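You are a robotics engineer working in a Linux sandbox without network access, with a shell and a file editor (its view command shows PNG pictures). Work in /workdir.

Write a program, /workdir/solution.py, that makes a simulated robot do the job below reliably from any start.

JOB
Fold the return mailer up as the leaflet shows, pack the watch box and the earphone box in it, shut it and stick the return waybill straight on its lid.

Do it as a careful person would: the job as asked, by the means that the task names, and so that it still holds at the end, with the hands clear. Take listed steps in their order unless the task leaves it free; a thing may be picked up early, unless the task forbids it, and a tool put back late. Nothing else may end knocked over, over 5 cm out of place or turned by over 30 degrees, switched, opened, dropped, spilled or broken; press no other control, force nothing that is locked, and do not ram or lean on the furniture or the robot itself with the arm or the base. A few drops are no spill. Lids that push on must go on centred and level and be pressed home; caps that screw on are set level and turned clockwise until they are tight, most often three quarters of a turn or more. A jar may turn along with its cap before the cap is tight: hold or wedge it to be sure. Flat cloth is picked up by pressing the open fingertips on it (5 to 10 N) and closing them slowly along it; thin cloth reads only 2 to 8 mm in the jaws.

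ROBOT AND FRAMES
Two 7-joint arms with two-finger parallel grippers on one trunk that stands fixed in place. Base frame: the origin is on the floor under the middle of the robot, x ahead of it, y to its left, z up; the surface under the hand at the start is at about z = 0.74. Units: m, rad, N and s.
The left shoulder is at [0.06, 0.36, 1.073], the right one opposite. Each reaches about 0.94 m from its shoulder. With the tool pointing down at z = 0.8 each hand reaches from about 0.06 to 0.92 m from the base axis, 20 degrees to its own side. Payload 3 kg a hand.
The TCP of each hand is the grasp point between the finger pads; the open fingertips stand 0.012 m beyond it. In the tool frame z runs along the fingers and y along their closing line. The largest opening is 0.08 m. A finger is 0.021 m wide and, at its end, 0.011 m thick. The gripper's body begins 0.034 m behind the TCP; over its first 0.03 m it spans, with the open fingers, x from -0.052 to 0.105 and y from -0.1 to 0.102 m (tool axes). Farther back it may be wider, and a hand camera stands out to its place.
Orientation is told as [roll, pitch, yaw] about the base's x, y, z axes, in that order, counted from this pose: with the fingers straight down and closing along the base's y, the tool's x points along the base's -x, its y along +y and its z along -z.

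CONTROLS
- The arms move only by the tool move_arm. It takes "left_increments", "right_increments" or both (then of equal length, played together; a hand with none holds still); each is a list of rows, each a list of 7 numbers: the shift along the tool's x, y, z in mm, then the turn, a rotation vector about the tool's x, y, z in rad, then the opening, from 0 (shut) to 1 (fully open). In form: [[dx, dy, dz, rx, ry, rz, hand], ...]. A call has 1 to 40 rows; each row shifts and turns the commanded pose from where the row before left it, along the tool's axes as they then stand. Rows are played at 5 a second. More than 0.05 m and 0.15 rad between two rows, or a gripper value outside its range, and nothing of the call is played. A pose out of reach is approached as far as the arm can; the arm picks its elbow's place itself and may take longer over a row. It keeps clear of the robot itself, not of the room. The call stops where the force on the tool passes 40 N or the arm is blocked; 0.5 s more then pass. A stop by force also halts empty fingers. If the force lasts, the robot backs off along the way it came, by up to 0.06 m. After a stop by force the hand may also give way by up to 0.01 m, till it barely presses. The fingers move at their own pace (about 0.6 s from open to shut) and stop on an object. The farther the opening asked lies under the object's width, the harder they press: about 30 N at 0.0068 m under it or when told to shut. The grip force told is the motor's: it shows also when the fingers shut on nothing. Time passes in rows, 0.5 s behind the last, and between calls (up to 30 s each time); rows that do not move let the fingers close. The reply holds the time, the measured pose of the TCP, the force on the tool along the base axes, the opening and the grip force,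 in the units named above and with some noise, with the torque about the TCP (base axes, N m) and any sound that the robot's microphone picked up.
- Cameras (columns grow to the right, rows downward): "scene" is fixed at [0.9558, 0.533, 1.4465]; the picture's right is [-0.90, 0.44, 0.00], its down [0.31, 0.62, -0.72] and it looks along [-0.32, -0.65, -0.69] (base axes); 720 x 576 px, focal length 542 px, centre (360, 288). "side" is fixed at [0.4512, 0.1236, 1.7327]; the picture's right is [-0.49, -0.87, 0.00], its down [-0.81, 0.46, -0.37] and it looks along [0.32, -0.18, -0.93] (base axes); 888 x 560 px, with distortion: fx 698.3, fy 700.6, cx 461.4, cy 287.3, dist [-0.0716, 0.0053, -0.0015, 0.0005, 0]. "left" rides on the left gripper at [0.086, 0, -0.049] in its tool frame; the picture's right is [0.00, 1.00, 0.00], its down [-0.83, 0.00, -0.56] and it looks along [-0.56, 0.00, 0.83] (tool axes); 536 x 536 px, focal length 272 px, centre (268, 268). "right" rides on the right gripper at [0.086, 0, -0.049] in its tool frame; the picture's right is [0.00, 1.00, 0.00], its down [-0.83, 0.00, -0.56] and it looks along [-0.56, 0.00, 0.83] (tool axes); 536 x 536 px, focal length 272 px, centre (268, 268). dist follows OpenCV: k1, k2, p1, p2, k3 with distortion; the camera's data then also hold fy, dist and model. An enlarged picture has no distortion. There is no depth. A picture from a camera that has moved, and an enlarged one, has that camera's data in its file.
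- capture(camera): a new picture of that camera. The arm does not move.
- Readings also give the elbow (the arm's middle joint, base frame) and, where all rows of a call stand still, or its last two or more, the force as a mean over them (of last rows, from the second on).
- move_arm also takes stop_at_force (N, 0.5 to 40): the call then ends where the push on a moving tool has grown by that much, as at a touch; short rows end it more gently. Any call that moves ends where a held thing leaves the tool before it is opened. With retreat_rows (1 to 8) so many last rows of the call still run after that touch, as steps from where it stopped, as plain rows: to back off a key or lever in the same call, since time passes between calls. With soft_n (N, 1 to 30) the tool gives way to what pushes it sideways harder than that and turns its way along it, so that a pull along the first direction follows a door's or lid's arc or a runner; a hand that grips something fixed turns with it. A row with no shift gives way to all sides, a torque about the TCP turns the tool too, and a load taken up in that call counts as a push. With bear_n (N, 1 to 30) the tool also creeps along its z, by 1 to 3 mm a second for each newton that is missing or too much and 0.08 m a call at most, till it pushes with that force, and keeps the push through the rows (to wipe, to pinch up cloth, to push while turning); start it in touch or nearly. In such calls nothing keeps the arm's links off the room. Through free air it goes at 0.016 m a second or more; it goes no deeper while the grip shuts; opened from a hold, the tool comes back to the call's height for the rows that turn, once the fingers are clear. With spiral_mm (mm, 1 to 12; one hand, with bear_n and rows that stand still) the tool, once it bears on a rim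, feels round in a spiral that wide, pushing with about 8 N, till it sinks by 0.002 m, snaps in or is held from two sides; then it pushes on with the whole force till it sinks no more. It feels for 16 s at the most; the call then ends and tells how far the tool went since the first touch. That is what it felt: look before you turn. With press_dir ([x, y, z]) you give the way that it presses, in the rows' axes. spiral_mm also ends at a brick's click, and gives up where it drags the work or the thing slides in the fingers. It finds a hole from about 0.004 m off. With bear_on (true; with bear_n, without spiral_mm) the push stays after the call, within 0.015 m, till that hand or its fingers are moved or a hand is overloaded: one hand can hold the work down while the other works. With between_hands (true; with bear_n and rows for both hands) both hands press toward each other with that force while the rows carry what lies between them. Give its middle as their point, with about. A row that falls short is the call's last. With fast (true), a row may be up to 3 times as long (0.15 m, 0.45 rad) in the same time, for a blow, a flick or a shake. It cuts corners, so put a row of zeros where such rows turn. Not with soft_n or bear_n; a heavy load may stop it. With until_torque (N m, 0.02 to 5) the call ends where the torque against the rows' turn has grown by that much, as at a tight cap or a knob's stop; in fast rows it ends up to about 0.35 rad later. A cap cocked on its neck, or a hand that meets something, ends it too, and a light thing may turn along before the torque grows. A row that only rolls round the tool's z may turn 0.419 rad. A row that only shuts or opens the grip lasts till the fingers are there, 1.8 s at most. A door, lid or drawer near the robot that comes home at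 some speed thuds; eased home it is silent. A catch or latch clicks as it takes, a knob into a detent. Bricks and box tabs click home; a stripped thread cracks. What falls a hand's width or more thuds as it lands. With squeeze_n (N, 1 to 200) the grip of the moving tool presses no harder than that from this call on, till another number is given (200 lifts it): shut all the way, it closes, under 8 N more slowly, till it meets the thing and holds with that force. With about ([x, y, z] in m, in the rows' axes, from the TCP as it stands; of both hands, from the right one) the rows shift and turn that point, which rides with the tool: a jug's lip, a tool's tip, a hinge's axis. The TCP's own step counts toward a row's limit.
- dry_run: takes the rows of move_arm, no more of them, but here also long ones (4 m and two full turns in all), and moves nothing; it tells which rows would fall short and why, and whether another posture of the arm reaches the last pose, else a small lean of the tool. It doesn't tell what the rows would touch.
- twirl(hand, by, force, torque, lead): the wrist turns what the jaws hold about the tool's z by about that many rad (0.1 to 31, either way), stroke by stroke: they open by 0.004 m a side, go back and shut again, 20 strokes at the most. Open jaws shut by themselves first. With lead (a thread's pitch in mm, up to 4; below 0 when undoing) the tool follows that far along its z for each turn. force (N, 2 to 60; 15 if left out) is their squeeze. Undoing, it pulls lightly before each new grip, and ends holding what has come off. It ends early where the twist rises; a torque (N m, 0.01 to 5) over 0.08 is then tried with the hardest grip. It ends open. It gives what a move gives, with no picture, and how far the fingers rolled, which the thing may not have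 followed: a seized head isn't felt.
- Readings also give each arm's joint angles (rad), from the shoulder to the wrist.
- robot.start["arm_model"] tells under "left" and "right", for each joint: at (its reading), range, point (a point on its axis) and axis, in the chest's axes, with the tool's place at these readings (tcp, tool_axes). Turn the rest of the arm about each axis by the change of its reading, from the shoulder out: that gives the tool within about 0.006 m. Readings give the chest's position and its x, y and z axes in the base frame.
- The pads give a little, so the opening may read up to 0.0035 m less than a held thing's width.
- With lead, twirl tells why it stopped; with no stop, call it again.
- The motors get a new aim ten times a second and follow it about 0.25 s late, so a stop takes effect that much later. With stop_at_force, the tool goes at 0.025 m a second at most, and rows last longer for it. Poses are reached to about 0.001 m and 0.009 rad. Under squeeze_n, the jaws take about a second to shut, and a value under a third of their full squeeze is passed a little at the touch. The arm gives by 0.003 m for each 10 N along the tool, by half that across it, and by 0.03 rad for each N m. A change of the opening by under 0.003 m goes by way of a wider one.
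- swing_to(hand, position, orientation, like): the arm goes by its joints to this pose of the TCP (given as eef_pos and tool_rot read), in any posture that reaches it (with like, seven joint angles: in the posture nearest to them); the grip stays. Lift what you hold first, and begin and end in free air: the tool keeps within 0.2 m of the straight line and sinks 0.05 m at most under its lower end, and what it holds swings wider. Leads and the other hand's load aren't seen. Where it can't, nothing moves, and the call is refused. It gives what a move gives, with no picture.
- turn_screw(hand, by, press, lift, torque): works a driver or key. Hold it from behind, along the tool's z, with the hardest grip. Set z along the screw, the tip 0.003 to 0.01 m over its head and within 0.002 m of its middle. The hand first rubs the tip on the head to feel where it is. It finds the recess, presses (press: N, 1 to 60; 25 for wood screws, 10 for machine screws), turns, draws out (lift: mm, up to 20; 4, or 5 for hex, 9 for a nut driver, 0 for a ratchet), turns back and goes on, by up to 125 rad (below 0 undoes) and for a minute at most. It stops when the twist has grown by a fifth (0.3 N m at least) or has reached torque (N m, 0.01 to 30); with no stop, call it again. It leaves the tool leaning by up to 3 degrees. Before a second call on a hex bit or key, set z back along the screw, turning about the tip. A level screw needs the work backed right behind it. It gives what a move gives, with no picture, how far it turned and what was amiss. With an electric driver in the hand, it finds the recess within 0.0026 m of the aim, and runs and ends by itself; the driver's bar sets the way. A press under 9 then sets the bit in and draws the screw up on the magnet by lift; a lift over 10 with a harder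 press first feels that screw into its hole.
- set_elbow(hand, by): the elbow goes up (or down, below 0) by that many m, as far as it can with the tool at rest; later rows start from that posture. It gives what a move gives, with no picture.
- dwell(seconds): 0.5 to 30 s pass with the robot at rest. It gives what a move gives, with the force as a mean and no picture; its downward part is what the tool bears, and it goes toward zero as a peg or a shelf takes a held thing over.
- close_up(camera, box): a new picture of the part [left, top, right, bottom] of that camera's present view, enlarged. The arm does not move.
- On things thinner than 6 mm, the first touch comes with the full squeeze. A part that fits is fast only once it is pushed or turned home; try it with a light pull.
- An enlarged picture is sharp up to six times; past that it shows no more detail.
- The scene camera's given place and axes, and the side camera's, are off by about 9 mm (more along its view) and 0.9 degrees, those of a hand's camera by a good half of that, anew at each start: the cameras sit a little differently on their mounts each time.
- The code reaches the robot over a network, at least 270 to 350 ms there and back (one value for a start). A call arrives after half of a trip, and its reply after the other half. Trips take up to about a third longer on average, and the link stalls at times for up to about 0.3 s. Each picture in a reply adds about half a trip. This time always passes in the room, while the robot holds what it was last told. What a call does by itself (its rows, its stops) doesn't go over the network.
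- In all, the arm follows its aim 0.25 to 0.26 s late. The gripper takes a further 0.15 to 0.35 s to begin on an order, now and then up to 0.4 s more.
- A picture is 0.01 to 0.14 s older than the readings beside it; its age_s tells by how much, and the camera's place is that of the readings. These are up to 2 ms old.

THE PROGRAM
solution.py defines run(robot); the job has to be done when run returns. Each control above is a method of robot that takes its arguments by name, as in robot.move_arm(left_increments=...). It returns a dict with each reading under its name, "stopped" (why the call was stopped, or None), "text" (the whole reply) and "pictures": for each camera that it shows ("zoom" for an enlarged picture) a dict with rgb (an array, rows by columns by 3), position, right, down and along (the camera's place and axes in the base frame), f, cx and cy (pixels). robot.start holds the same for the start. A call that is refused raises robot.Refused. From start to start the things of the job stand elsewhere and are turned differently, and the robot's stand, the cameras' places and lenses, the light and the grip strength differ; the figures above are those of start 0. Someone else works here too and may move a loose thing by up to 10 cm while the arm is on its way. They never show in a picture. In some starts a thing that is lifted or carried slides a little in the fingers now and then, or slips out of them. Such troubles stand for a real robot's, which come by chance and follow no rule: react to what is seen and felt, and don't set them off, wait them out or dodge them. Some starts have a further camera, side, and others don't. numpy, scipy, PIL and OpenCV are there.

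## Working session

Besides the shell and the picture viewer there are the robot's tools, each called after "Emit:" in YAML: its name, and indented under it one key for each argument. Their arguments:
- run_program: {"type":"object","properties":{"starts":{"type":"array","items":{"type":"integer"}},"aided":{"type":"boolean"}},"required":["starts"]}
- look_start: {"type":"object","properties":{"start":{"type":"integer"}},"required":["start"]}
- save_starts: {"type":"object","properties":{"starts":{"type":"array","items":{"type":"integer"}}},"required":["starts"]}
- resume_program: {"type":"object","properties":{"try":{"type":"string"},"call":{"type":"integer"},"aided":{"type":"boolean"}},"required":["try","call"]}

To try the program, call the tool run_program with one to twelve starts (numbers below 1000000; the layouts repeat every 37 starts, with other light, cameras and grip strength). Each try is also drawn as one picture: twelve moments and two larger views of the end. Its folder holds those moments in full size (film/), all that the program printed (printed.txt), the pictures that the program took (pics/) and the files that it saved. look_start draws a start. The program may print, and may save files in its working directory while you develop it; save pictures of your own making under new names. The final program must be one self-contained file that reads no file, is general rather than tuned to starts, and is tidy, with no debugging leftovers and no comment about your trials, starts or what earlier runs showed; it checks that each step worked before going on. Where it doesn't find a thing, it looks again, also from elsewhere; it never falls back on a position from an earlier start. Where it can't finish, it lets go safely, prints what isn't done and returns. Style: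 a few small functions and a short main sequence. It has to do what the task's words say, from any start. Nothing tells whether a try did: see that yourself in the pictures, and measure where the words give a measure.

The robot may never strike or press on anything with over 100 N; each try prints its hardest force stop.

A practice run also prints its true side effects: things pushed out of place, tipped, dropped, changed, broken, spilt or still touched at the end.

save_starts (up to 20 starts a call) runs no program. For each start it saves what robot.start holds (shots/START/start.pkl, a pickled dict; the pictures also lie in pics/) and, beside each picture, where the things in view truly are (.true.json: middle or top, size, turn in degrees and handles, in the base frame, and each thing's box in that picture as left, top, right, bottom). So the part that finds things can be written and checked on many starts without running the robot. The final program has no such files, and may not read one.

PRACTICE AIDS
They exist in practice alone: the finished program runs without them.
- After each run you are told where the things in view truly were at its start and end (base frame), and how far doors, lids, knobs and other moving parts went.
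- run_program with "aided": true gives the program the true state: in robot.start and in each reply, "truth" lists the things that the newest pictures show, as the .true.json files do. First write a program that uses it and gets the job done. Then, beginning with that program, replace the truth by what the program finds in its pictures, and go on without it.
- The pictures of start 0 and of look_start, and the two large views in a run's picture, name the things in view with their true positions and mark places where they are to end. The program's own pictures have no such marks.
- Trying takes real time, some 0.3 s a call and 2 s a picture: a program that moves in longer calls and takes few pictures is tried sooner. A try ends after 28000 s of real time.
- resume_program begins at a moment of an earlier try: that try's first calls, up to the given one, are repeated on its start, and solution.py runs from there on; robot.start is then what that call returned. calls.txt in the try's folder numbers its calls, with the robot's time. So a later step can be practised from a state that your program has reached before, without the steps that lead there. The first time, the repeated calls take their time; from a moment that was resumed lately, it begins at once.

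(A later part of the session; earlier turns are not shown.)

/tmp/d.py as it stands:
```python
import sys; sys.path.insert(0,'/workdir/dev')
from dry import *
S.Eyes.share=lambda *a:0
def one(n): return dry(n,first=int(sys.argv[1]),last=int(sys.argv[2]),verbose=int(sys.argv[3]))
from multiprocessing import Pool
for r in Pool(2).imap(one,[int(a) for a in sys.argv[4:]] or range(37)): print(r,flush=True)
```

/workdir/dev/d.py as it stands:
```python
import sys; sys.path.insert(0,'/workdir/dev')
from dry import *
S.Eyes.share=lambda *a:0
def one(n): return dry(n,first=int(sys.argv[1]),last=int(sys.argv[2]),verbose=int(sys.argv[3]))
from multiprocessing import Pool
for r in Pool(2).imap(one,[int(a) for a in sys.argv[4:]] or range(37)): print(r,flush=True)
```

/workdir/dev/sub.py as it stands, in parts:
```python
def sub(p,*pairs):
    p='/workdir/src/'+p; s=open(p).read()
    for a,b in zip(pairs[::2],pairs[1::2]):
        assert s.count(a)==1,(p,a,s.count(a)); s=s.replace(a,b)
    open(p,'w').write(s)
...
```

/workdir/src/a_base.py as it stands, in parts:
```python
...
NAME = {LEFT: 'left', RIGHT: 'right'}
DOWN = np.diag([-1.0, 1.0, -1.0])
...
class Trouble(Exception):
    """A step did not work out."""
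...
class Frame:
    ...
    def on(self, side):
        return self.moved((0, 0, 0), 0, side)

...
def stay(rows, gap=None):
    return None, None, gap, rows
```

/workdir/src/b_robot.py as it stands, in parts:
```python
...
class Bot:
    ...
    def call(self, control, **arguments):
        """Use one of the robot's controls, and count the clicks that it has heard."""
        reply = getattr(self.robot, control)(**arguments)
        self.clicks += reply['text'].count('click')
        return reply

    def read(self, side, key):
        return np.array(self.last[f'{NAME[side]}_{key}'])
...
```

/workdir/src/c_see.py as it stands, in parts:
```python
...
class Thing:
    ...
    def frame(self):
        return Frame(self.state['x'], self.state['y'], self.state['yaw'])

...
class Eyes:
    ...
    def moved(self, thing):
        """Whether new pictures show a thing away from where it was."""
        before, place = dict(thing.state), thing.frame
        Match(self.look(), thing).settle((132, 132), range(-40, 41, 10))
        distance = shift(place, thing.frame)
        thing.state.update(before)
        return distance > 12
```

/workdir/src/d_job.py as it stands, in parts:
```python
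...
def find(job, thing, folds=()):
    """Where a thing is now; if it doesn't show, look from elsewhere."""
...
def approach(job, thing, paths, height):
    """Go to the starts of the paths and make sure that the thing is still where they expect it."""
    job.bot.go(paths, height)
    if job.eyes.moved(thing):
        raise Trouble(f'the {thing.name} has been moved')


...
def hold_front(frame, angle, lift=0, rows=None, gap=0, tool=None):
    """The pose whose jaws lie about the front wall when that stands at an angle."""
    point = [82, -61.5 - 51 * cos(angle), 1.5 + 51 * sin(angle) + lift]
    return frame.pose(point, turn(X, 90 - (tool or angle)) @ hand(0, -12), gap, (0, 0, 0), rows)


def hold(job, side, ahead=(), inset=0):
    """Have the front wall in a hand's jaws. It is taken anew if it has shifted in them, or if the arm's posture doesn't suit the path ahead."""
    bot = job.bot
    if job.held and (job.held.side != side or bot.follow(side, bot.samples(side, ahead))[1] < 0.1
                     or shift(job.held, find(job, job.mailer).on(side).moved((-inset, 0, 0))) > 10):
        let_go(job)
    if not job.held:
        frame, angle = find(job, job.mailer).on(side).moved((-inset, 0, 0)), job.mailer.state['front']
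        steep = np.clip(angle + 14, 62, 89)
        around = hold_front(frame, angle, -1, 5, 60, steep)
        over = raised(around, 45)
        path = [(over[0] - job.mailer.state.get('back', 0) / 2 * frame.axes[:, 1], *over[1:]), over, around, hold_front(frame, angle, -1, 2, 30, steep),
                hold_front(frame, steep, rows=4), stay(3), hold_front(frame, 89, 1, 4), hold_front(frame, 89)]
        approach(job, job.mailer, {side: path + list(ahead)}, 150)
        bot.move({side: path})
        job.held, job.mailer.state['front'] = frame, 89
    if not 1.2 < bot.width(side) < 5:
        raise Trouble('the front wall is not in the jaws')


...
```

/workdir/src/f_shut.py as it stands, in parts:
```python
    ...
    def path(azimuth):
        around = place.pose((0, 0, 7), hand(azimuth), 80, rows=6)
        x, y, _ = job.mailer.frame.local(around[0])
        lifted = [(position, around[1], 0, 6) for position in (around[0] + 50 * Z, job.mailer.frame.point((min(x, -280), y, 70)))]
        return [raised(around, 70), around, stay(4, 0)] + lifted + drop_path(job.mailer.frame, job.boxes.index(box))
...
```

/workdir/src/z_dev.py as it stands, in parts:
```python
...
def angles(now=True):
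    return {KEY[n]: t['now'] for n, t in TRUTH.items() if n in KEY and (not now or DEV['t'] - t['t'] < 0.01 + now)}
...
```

View /workdir/runs/071_start72/film.png

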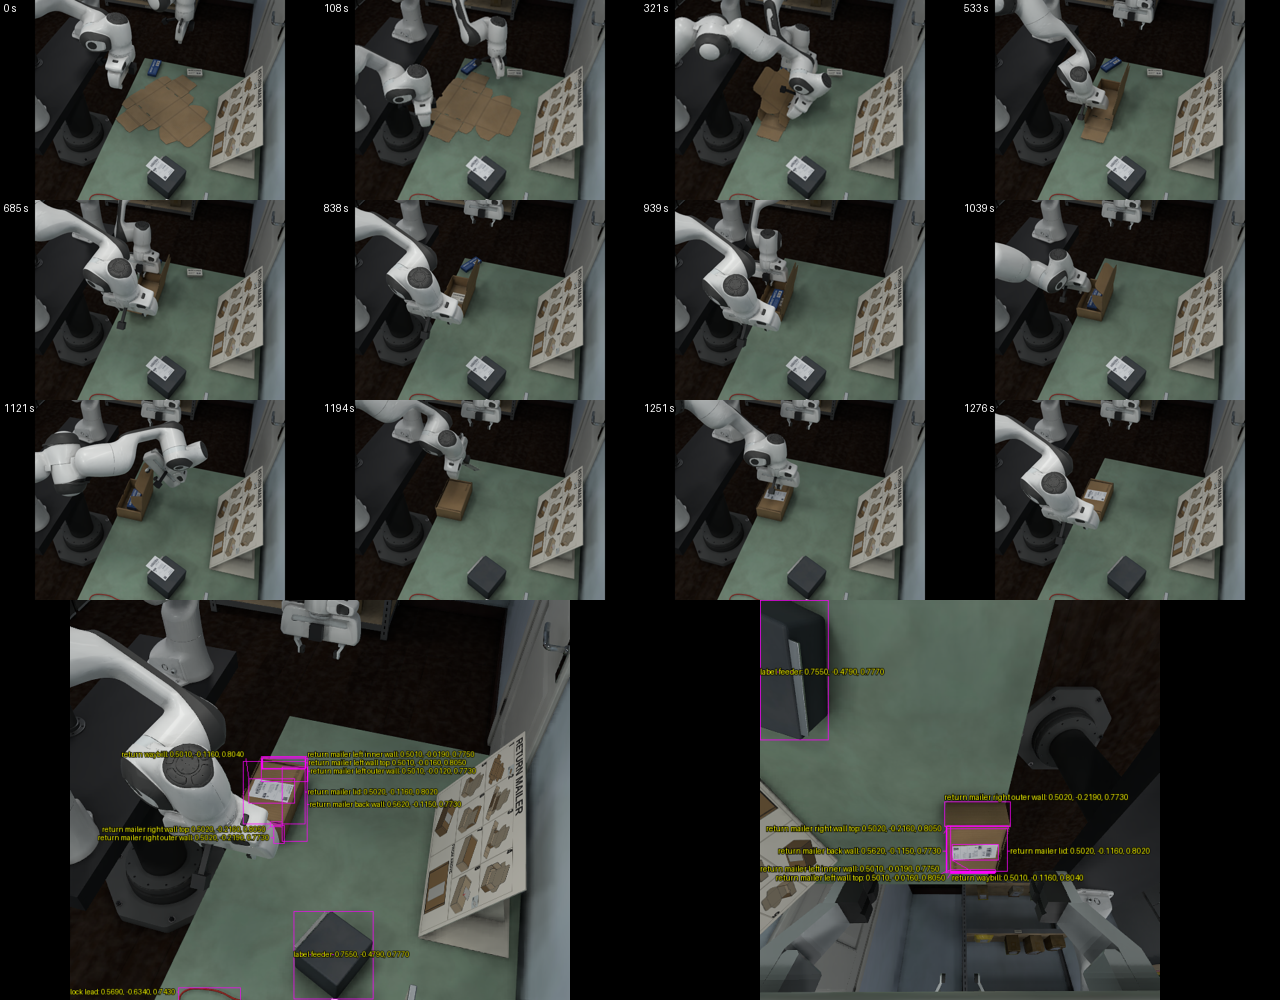

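```bash
cd /workdir && python3 -c "import black" 2>&1; python3 -c "import pyflakes" 2>&1; python3 -c "import yapf" 2>&1;  python3 -c "import autopep8" 2>&1; python3 --version; cat dev/sub.py; cat dev/dry.py | head -80; cat src/[a-f]_*.py src/m.py | awk '{ if (length($0)>140) a++; if (length($0)>120) b++ } END {print a, b, NR}'
```

```text
Traceback (most recent call last):
  File "<string>", line 1, in <module>
    import black
ModuleNotFoundError: No module named 'black'
Traceback (most recent call last):
  File "<string>", line 1, in <module>
    import pyflakes
ModuleNotFoundError: No module named 'pyflakes'
Traceback (most recent call last):
  File "<string>", line 1, in <module>
    import yapf
ModuleNotFoundError: No module named 'yapf'
Traceback (most recent call last):
  File "<string>", line 1, in <module>
    import autopep8
ModuleNotFoundError: No module named 'autopep8'
Python 3.13.15
def sub(p,*pairs):
    p='/workdir/src/'+p; s=open(p).read()
    for a,b in zip(pairs[::2],pairs[1::2]):
        assert s.count(a)==1,(p,a,s.count(a)); s=s.replace(a,b)
    open(p,'w').write(s)
def cut(p,start,end,new):
    p='/workdir/src/'+p; s=open(p).read(); a=s.index(start); b=s.index(end,a) if end else len(s)
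    open(p,'w').write(s[:a]+new+s[b:])
# whole job against the fake robot with perfect eyes
import sys,os,io,contextlib; sys.path.insert(0,'/workdir/dev'); os.chdir('/workdir')
from lab import *
D=pickle.load(open('/workdir/dev/layouts.pkl','rb'))
def put(t,p): t.state.update(x=float(p[0]),y=float(p[1]),yaw=float(p[2]))
def track(eyes,thing,folds=()): thing.state.update(folds); return True
S.Eyes.track=track; S.Eyes.moved=lambda e,t:False; S.Eyes.look=lambda e:[]; S.Eyes.__init__=lambda e,b:e.__dict__.update(views=[],mounts={},tables={})
S.LAB=S.DEV_HELD=lambda *a:0; S.packed=lambda *a,**k:False; S.stuck=lambda j:True; S.on_lid=lambda j:S.find(j,j.mailer) and None
class M_:
    def __init__(s,*a): pass
    def fit(s,*a): pass
    def agreement(s): return 1
S.Match=M_; _locked=S.locked
def locked(job,side): job.bot.clicks=1; return _locked(job,side)
S.locked=locked
def boxdist(t,P,h):
    L=t.frame.local(P[:,:3]); b=np.c_[abs(L[:,:2])-np.array(t.size[:2])/2,L[:,2]-h]
    return np.linalg.norm(b.clip(0),axis=1)+b.max(1).clip(None,0)-P[:,3]
BALL0=BALL+['corner']*4
def dry(n,d=None,first=0,last=99,verbose=0,prep=None):
    d=d or D[n]; R=Fake(n,verbose); job=S.Job(R); job.edge=round((d['es'][3]-35)/50)*50+35; job.left_edge=d['left']
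    for t,k in zip([job.mailer,job.waybill]+job.boxes,('mailer','label','ear','watch')): put(t,d[k])
    F=Thing('feeder',0,(120,118,75)); F.put(job.waybill.frame.moved((0,32,0))); out=[]; hits={}; places=[]
    mv=R.move_arm
    def move_arm(**k):
        n0=len(R.log); r=mv(**k); return r
    step=[0]; _b=S.Arm.balls
    def check(name):
        for poses,wh in R.log:
            pass
    S.park(job,VANTAGES[1]); S.park(job); prep and prep(job)
    R.hook=[]
    def move(paths,*a,**k):
        mv0(paths,*a,**k)
        if 'draw_nearer' in where() and 'approach' not in where():
            b=min(job.boxes,key=lambda b:np.linalg.norm(b.frame.origin-paths[-1][2][0])); d=paths[-1][-1][0]-paths[-1][2][0]; b.state['x']+=d[0]; b.state['y']+=d[1]; places.append(f'drag{d[:2].round()}')
    mv0=job.bot.move; job.bot.move=move
    fw=S.find_way
    def find_way(job,*a,**k):
        w=fw(job,*a,**k); P=np.vstack([p.point(job.mailer.outline()) for p in w[1:]])
        g=[t.distance(P) for t in [F]+[b for b in job.boxes if not b.state.get('z')]]
        places.append(f'({w[-1].x:.0f},{w[-1].y:.0f})'+(str(np.round(g).astype(int).tolist()) if min(g)<4 else '')); return w
    S.find_way=find_way; S.DEV_SLIDE=lambda d,f:places.append('s'+'+-'[d<0]+''.join(f'<{a}{"+-"[b<0]}{"+-"[c<0]}{k:.0f}>' for k,(a,b,c) in f))
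    for i,(name,action,chk) in enumerate(S.steps(job)):
        if i<max(first,1) or i>last: continue
        R.balls=[]
        try:
            action(job)
            if 'packing' in name: b=job.boxes['watch' in name]; b.put(job.mailer.frame); b.state['z']=3; S.find(job,job.mailer)
            elif chk: chk(job)
        except Trouble as e: out.append(f'{name}: {e} {where(e)} {LASTR[0]}'); break
        P=np.vstack(R.balls); h=[]; BALL=BALL0
        if 'waybill' not in name and (x:=boxdist(F,P,75)).min()<8: h.append(f'feeder {x.min():.0f} {BALL[x.argmin()%len(BALL)]}')
        for b in job.boxes:
            if not b.state.get('z') and (x:=boxdist(b,P,19)).min()<2: h.append(f'{b.name} {x.min():.0f} {BALL[x.argmin()%len(BALL)]} {P[x.argmin()].round()}')
        x=(job.edge+485+(P[:,2]-740).clip(0)*.35-P[:,0])*.94-P[:,3]
        if x.min()<8: h.append(f'leaflet {x.min():.0f} {BALL[x.argmin()%len(BALL)]}')
        if h: out.append(f'{name}: '+', '.join(h))
    S.find_way=fw
    return f'{n} E{job.edge} {R.t:.0f}s {np.round(R.worst,2).tolist()} {R.wat if R.worst[0]<.06 else ''} {R.wcl if R.worst[1]<18 else ''} '+' '.join(p for i,p in enumerate(places) if i==0 or p!=places[i-1])+''.join('\n     '+o for o in out)
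if __name__=='__main__':
    from multiprocessing import Pool
    ns=[int(a) for a in sys.argv[1:]] or range(37)
    for r in Pool(2).imap(dry,ns): print(r,flush=True)
20 87 1422
```

```bash
cd /workdir && grep -nE '.{121,}' src/[a-f]_*.py src/m.py | grep -v NOTE | cut -c1-260
```

```text
src/a_base.py:23:HAND_OUTLINE = np.array([*product((-22, 22), (-100, -50, 50, 100), [-34]), *product([105], (-25, 25), [-40]), (0, -50, 12), (0, 50, 12)])
src/a_base.py:24:SIDE_ROOM = np.array([(130, 150), (170, 100), (170, 170), (215, 185), (250, 80), (265, 155), (315, 130), (365, 100), (372, 40), (380, -20), (362, -105), (310, -140), (255, -170), (200, -205)])
src/b_robot.py:5:                    + [(0, 0, -z, r) for z, r in ((125, 47), (160, 50), (200, 56), (245, 58))] + [(0, -62, -125, 42), (0, 62, -125, 42)]
src/b_robot.py:7:    FINGERS = np.array([(0, way * y, z, r) for way in (-1, 1) for y, z, r in ((5, 4, 8), (13, -14, 9), (17, -27, 11))], float)
src/b_robot.py:8:    FOREARM = np.array([(0, -5, 65), (0, 55, 65), (15, 78, 55), (55, 94, 48), (95, 94, 46), (135, 82, 44), (175, 55, 53), (215, 15, 68), (260, 0, 68)])
src/b_robot.py:20:        self.twists[:, :3] = np.concatenate([np.cross(np.eye(3), self.axes[:, None]), np.cross(self.points, self.axes)[..., None]], axis=2)
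src/b_robot.py:25:        moves = np.array(list(accumulate(np.eye(4) + np.sin(change) * self.twists + (1 - np.cos(change)) * self.twists @ self.twists, np.matmul)))
src/b_robot.py:27:        return spins[6] @ self.tcp + shifts[6], spins[6] @ self.tool, (spins @ self.points[..., None])[..., 0] + shifts, (spins @ self.axes[..., None])[..., 0]
src/b_robot.py:58:            ease = min(ease, self.room(joints) / 0.2, (joints[5] + 0.05) / 0.35, (2.1 - abs(joints[[0, 2]]).max()) / 0.5, 1.5 - error / 4,
src/b_robot.py:59:                       (0.75 - abs(joints - before).max()) / 0.4, (-self.side * elbow[1] - 130) / 90, (elbow[2] - TABLE - 330) / 100)
src/b_robot.py:64:        return self.room(joints) > 0.05 and abs(joints[0]) < 1.8 and elbow[2] > TABLE + 330 and elbow[1] * self.side < -130
src/b_robot.py:91:        centres = np.vstack([tcp + local[:, :3] @ tool.T, wrist + self.FOREARM[:, :2] @ (-forearm, hinges[5] * self.side),
src/b_robot.py:98:    pairs = [(first[min(row, len(first) - 1)], second[min(row, len(second) - 1)]) for row in range(max(len(first), len(second)))]
src/b_robot.py:121:        return self.read(side, 'eef_pos') * 1000, Rotation.from_euler('xyz', self.read(side, 'tool_rot')).as_matrix() @ DOWN
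src/b_robot.py:137:            rows = max(rows or 1, int(np.ceil(max(np.linalg.norm(shift) / (48 if rows else step), np.linalg.norm(twist) / 0.14))))
src/b_robot.py:139:                out.append((position + shift * part, axes @ cv2.Rodrigues(twist * part)[0], gap + widen * (part if to is not None else 1)))
src/b_robot.py:181:                rest = {side: [(*sample, 1) for sample in samples[min(row, len(samples) - 1):]] for side, samples in plan.items()}
src/b_robot.py:196:            rows = int(np.ceil(max(np.linalg.norm(end - start) / 45, np.hypot(np.radians(by), np.linalg.norm(leans[1] - leans[0])) / 0.125, 1)))
src/b_robot.py:197:            across = [(start + (end - start) * part, hand(headings[0] + by * part) @ cv2.Rodrigues(leans[0] + (leans[1] - leans[0]) * part)[0], gap, None)
src/b_robot.py:231:            self.last = self.call('swing_to', hand=NAME[side], position=(position / 1000).tolist(), like=posture.tolist(),
src/b_robot.py:244:            options.append((min(ease, (clearance(balls, other) - 15) / 35) - 0.02 * abs(posture - REST).sum(), posture, over))
src/c_see.py:34:        panels[name, side] = (parent if parent in panels else (parent, side), side * outline[0][0] * X, -side * Y, solid)
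src/c_see.py:100:        ring = np.array([point for point in grid if -40 < max(cv2.pointPolygonTest(hull, point[:2], True) for hull in hulls) < -10])
src/c_see.py:101:        return np.vstack([inside, ring]), np.r_[np.full(len(inside), 0.5 / len(inside)), np.full(len(ring), -0.5 / len(ring))]
src/c_see.py:123:            lens, plain = (np.array([[picture['f'], 0, picture['cx']], [0, picture[fy], picture['cy']], [0, 0, 1]]) for fy in ('fy', 'f'))
src/c_see.py:157:        rays = np.dstack([columns - self.centre[0], rows - self.centre[1], np.full(self.shape, self.focal)]) @ (self.axes @ turn(self.mount[3:], 1)).T
src/c_see.py:163:        own = cv2.morphologyEx(own & self.short_of(thing.farthest) if thing.farthest else own, cv2.MORPH_CLOSE, np.ones((5, 5)))
src/c_see.py:181:        return [cv2.resize(image, None, fx=1 / 4, fy=1 / 4, interpolation=cv2.INTER_AREA) for image in (known, (known + evidence) / 2)]
src/c_see.py:206:        known, shown = np.sum([[(cover * image).sum() for image in cells] for cover, cells in zip(covers, self.cells)] + [(0, 0)], axis=0)
src/c_see.py:215:        grid = np.array([(x, y, TABLE) for x, y in product(*(c + np.arange(-r, r + 1, step) for c, r in zip(centre, reach)))])
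src/c_see.py:233:        self.thing.state[fold] = min(np.arange(expected % 10, 130, 10), key=lambda angle: self.cost({fold: angle}) + ((angle - expected) / 25) ** 2)
src/c_see.py:237:        spreads = {**POSE, **{key: 10 for key in self.thing.state if key in Mailer.PANELS and key not in self.thing.rigid}}
src/c_see.py:253:            values = values - np.clip(np.linalg.solve(jacobian @ jacobian.T, jacobian @ residual(values)), -8, 8) @ steps
src/c_see.py:262:        table, off = (view.sample(mask.astype(np.float32), grid) for mask in (view.masks['table'], ~view.masks['table'] & ~view.masks['card']))
src/c_see.py:283:            self.views = [self.view(camera, self.bot.call('capture', camera=camera)['pictures'][camera]) for camera in self.mounts]
src/c_see.py:292:        """The flat blank serves as a target for finding how each camera sits on its mount; tells whether the looks agree."""
src/d_job.py:4:    """What is known of the things, the frame by which a hand holds the mailer, and the way to put back what a hand carries."""
src/d_job.py:11:        self.boxes = [Thing('earphone box', ('white', 'table'), (85, 52, 18)), Thing('watch box', ('blue', 'table'), (125, 50, 19))]
src/d_job.py:18:    poses = {side: (np.array([np.clip(frame.x + ahead, 520, 640), frame.y - side * out, TABLE + height]), hand(-side * azimuth, lean), 80, None)
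src/d_job.py:69:        thing.state.update(Match(sum(looks, []), thing).search((640, mailer.frame.y), (320, 560), np.arange(-180, 0, 15)))
src/d_job.py:87:    """A cost for a hand's pose low over the table, by what it comes near, the robot included, and by the arm's reach."""
src/d_job.py:90:    return 5 * crowding(job, outline) + 8 * max(205 - outline[:, 0].min(), 0) + 20 * max(reach - 750, 0) + 8 * max(330 - reach, 0)
src/d_job.py:105:    """The least crowded way for the mailer to a square place at x, with y in a span, some room about it and room for an arm that holds it."""
src/d_job.py:109:    grid = np.array([(x + ahead, y, TABLE) for ahead in range(-90, 201, 10) for y in range(-240, 241, 10) if x + ahead > job.edge + 50])
src/d_job.py:116:        total = costs.min(0) + crowding(job, points) + shoving(job, points) + (grid[:, 0] + 170 * abs(cos(yaw)) - 740).clip(0)
src/d_job.py:119:    total += 30 * (abs(grid[:, 0] - x) + abs(grid[:, 1] - grid[:, 1].clip(*span))) + 40 * ((grid[:, 1] - np.mean(span)) / np.ptp(span)) ** 2
src/d_job.py:139:    """Have the front wall in a hand's jaws. It is taken anew if it has shifted in them, or if the arm's posture doesn't suit the path ahead."""
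src/d_job.py:149:        path = [(over[0] - job.mailer.state.get('back', 0) / 2 * frame.axes[:, 1], *over[1:]), over, around, hold_front(frame, angle, -1, 2, 30, steep),
src/d_job.py:172:        job.bot.move({side: [stay(3, 50), (position + 35 * Z, None, None, None), (position + 60 * Z - 45 * X, None, None, None)]})
src/d_job.py:189:                bot.escape(side, [stay(3, min(80, bot.width(side) + 25)), (back, None, None, 6), (back + (10, -50 * side, 20), None, None, 3)])
src/e_fold.py:30:    down = {side: [at[side](way[0], *step) for step in ((10, 45), (10, 20), (10, 0.8, 8), (0, 0.8, 3))] for side in NAME}
src/e_fold.py:42:        way = find_way(job, job.edge + 90, (-130, 90), job.mailer.outline()[:, :2] + (0, np.clip(435 - job.edge, 0, 70)))
src/e_fold.py:44:        if max(job.edge + 65, 368) < frame.x < job.edge + 101 and abs(wrap(frame.yaw + 90)) < 6 and abs(frame.y - way[-1].y) < 25:
src/e_fold.py:75:    cramped = {side: max(420 - np.linalg.norm(bot.arm[side].outward(hold_front(way[0].on(side), 89)[0])), 0) for side in NAME}
src/e_fold.py:76:    side = min(NAME, key=lambda side: awkwardness(job, -side, pins[side][-2]) + 5 * cramped[side] - side * way[-1].y / 10)
src/e_fold.py:83:    bend = [hold_front(place, 82, 12), hold_front(place, 82, 0, 5, 4.5), stay(3, 0)] + [hold_front(place, angle) for angle in range(90, 126, 7)] + [stay(15), hold_front(place, 80)]
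src/e_fold.py:116:    away = [behind(146, 58, 2, 2), behind(138, 60, 6), behind(125, 120, 15), behind(110, 200, 15), behind(100, 230, 15), behind(80, 290)]
src/e_fold.py:128:    """How the other hand lifts the mailer for work on one side. Till the first side is locked the base sags, so the hand leans back."""
src/e_fold.py:154:    bot.visit(side, [raised(hook(-35, 45, 14), 50), hook(-35, 20, 14), hook(-35, 0, 14)] + [hook(angle) for angle in range(-30, 91, 10)]
src/e_fold.py:155:              + [stay(4)] + [hook(angle) for angle in range(75, 20, -15)] + [hook(25, 30), raised(hook(25, 75, -60), 60)], 90)
src/e_fold.py:159:    bot.visit(side, [raised(back(25, 45), 35), back(25, 30)] + [back(angle) for angle in range(25, 156, 10)] + [stay(25)]
src/e_fold.py:184:    bot.move({-side: [hold_front(job.held, angle, up, pose[3]) for angle, up, pose in lower], side: [pose for *_, pose in lower]})
src/e_fold.py:212:    upright += [finger(116 + 108 * cos(angle), 1.5 + 108 * sin(angle), np.interp(angle, (48, 72), (10, 45)), -20) for angle in range(30, 91, 6)]
src/e_fold.py:213:    over = [finger(x, z, 45, tilt, 2) for x, z, tilt in ((104, 108, -17), (92, 104, -20), (80, 98, -23), (72, 88, -25), (67, 76, -25))]
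src/e_fold.py:214:    curled = [finger(*step, 4) for step in ((150, 120, 80, -42), (112, 92, 80, -42), (92, 97, 72, -42), (76, 92, 60, -38), (67, 76, 45, -25))]
src/e_fold.py:217:    bot.visit(side, (curled if state.get(('inner', side), 0) > 35 else upright + over) + [stay(2)] + down + [stay(2), astride(frame, 30, 4, 18)], 110)
src/e_fold.py:228:    """Squeeze the double wall flat. Then, with the fingers light on it, rub the palm on it till its tabs click into the base."""
src/e_fold.py:239:                bot.move({side: [at(z, 3, gap, *shift) for shift in ((1.5, 0), (-1.5, 0), (0, 3), (0, -3), (0, 0))] + [stay(4)]})
src/f_shut.py:24:        lifted = [(position, around[1], 0, 6) for position in (around[0] + 50 * Z, job.mailer.frame.point((min(x, -280), y, 70)))]
src/f_shut.py:27:    return min(map(path, (0, 180)), key=lambda path: awkwardness(job, LEFT, path[1]) / 100 - job.bot.best_posture(LEFT, path)[0])
src/f_shut.py:36:        path = press_down(Frame(*position[:2], 0, z=TABLE + box.size[2]), 0, 0, hand(np.degrees(np.arctan2(out[1], out[0])), 35), 20)
src/f_shut.py:62:    bot.move({LEFT: [stay(4, box.size[1] + 8), (path[2][0], None, None, 6), (job.mailer.frame.point((-60, -90, 200)), None, None, None)]})
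src/f_shut.py:96:    job.bot.visit(RIGHT, [pinch(0, 60, 50), pinch(0, 60, 0, 4), stay(4, 0)] + turning + [stay(3, 40), pinch(48, 40, 50)], 285)
src/f_shut.py:106:    wrap = [finger(*step, 2) for step in ((44, 14, 45, 17), (43, 0, 45, 17), (40, -11, 45, 20), (33, -23, 45, 23), (24, -31, 48, 25),
src/f_shut.py:107:                                          (12, -36, 48, 25), (0, -37, 47, 22), (-12, -35, 42, 16), (-24, -28, 33, 10), (-30, -18, 22, 5))]
src/f_shut.py:121:        return frame.local(lid.point((0, 1.5, 120 - back))), frame.local(lid.moved((0, 0, 120), bend).point((0, 1.5, front)))
src/f_shut.py:147:    return place.pose((0, -20 - 31 * cos(angle) - out, 31 * sin(angle)), axes, gap, (0, -np.sign(axes[2, 1]) * gap / 2, -2), rows)
src/f_shut.py:152:    reach = [raised(scoop(label, azimuth, 0, 44, out=25), 30), scoop(label, azimuth, -10, 44, 3, 25), scoop(label, azimuth, -10, 44, 4)]
src/f_shut.py:154:    peel = [scoop(label.moved(shift), azimuth, SLOPE, 0, rows) for shift, rows in (((0, -25, 50), 10), ((0, -25, 170), 6))]
src/f_shut.py:171:    return [frame.pose(point, hand(125, -50), gap, (10, -0.56 * gap, 12), 8) for point in ((-190, 95, 130), (-18, 38, 76), (-18, 38, 61))] + [stay(3)]
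src/f_shut.py:194:    """Pinch the waybill's jutting end, peel it off and lay it on the lid, far end first. The other hand pins it while the glued finger slides out."""
src/f_shut.py:198:    azimuth = max((0, 180), key=lambda way: min(bot.best_posture(RIGHT, path)[0] for path in (peel_path(label, way), lay_path(frame, way))))
src/f_shut.py:222:    return bool(label) and abs(wrap(label.frame.yaw - lid.yaw)) < 8 and (abs(lid.local(label.solids()[0])[:, :2]) < (95, 68)).all()
src/m.py:18:        yield f'folding the {name} ears', partial(fold_ears, side=side), folded({('front ear', side): 80, ('back ear', side): 80})
```

```bash
cd /workdir && cat > /tmp/e1.py <<'EOF'
import sys; sys.path.insert(0,'/workdir/dev')
from sub import *
sub('d_job.py',
"""        frame, angle = find(job, job.mailer).on(side).moved((-inset, 0, 0)), job.mailer.state['front']
        steep = np.clip(angle + 14, 62, 89)
""","""        frame = find(job, job.mailer).on(side).moved((-inset, 0, 0))
        angle, back = job.mailer.state['front'], job.mailer.state.get('back', 0)
        steep = np.clip(angle + 14, 62, 89)
""",
"""        path = [(over[0] - job.mailer.state.get('back', 0) / 2 * frame.axes[:, 1], *over[1:]), over, around, hold_front(frame, angle, -1, 2, 30, steep),
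                hold_front(frame, steep, rows=4), stay(3), hold_front(frame, 89, 1, 4), hold_front(frame, 89)]
        approach(job, job.mailer, {side: path + list(ahead)}, 150)
""","""        path = [(over[0] - back / 2 * frame.axes[:, 1], *over[1:]), over, around]
        path += [hold_front(frame, angle, -1, 2, 30, steep), hold_front(frame, steep, rows=4), stay(3)]
        path += [hold_front(frame, 89, 1, 4), hold_front(frame, 89)]
        approach(job, job.mailer, {side: path + list(ahead)}, 230 if 'tuck' in job.mailer.state else 150)
""")
sub('b_robot.py',
"""        reply = getattr(self.robot, control)(**arguments)
""","""        try:
            reply = getattr(self.robot, control)(**arguments)
        except self.robot.Refused as refusal:
            raise Trouble(str(refusal)) from refusal
""",
"""        try:
            self.last = self.call('swing_to', hand=NAME[side], position=(position / 1000).tolist(), like=posture.tolist(),
                                  orientation=Rotation.from_matrix(axes @ DOWN).as_euler('xyz').tolist())
        except self.robot.Refused:
""","""        angles = Rotation.from_matrix(axes @ DOWN).as_euler('xyz')
        try:
            self.last = self.call('swing_to', hand=NAME[side], position=(position / 1000).tolist(),
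                                  orientation=angles.tolist(), like=posture.tolist())
        except Trouble:
""")
EOF
python3 /tmp/e1.py && ./mk && cat dev/lab.py | head -70; (time python3 dev/d.py 1 99 0 24 34) 2>&1 | cut -c1-250
```

```text
import sys; sys.path.insert(0,'/workdir/dev')
from fake import *
from solution import *
from builtins import print
import glob
def truth(n):
    T={}
    for f in glob.glob(f'/workdir/shots/{n}/pics/*.true.json'):
        for t in json.load(open(f))['things']: T[t['name']]=t
    return T
if __name__=='__main__':
  zs=set()
  for n in range(37):
    T=truth(n); zs.add((T['return mailer']['centre'][2],T.get('return waybill',{'centre':[0,0,0]})['centre'][2]))
  print(zs); print(truth(17)['return waybill'])
  for n in (17,0,1,7,9,14,16,20,21,27,34,31):
    t=truth(n)['return waybill']; F=Frame(t['centre'][0]*1000,t['centre'][1]*1000,t['yaw']); out=[]
    for e in (35,45,55,65):
      for az in (0,180):
        R=Fake(n,False); b=S.Bot(R); A=hand(az,0,(90-e)*(1 if az==0 else -1))
        w=F.pose((0,-37,75),A,30)
        assert (F.axes.T@w[1])[1,2]>0
        try:
            park(b,RIGHT); b.go({RIGHT:[raised(w,40),w,raised(w,100)]},150); ease=b.rehearse({RIGHT:b.samples(RIGHT,[w,raised(w,100)])})[1]; out.append(f'{ease:.1f}')
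        except Trouble: out.append(' - ')
    print(n,F.origin.round(),F.yaw,out)
24 E435 1053s [0.24, 33.13]   (525,20) s+<35-+15><35++15> (525,20) (545,160) (505,20) (505,-10)
34 E285 1161s [0.11, 33.13]   (375,-30) s-<80+-100><35++48> (375,-30) (445,-30) (495,0)[35, 52, -12] (495,0)[42, 106, -12] (525,90) (470,-60) drag[-41.  10.] (470,-80)

real	1m27.080s
user	1m24.253s
sys	1m4.933s
```

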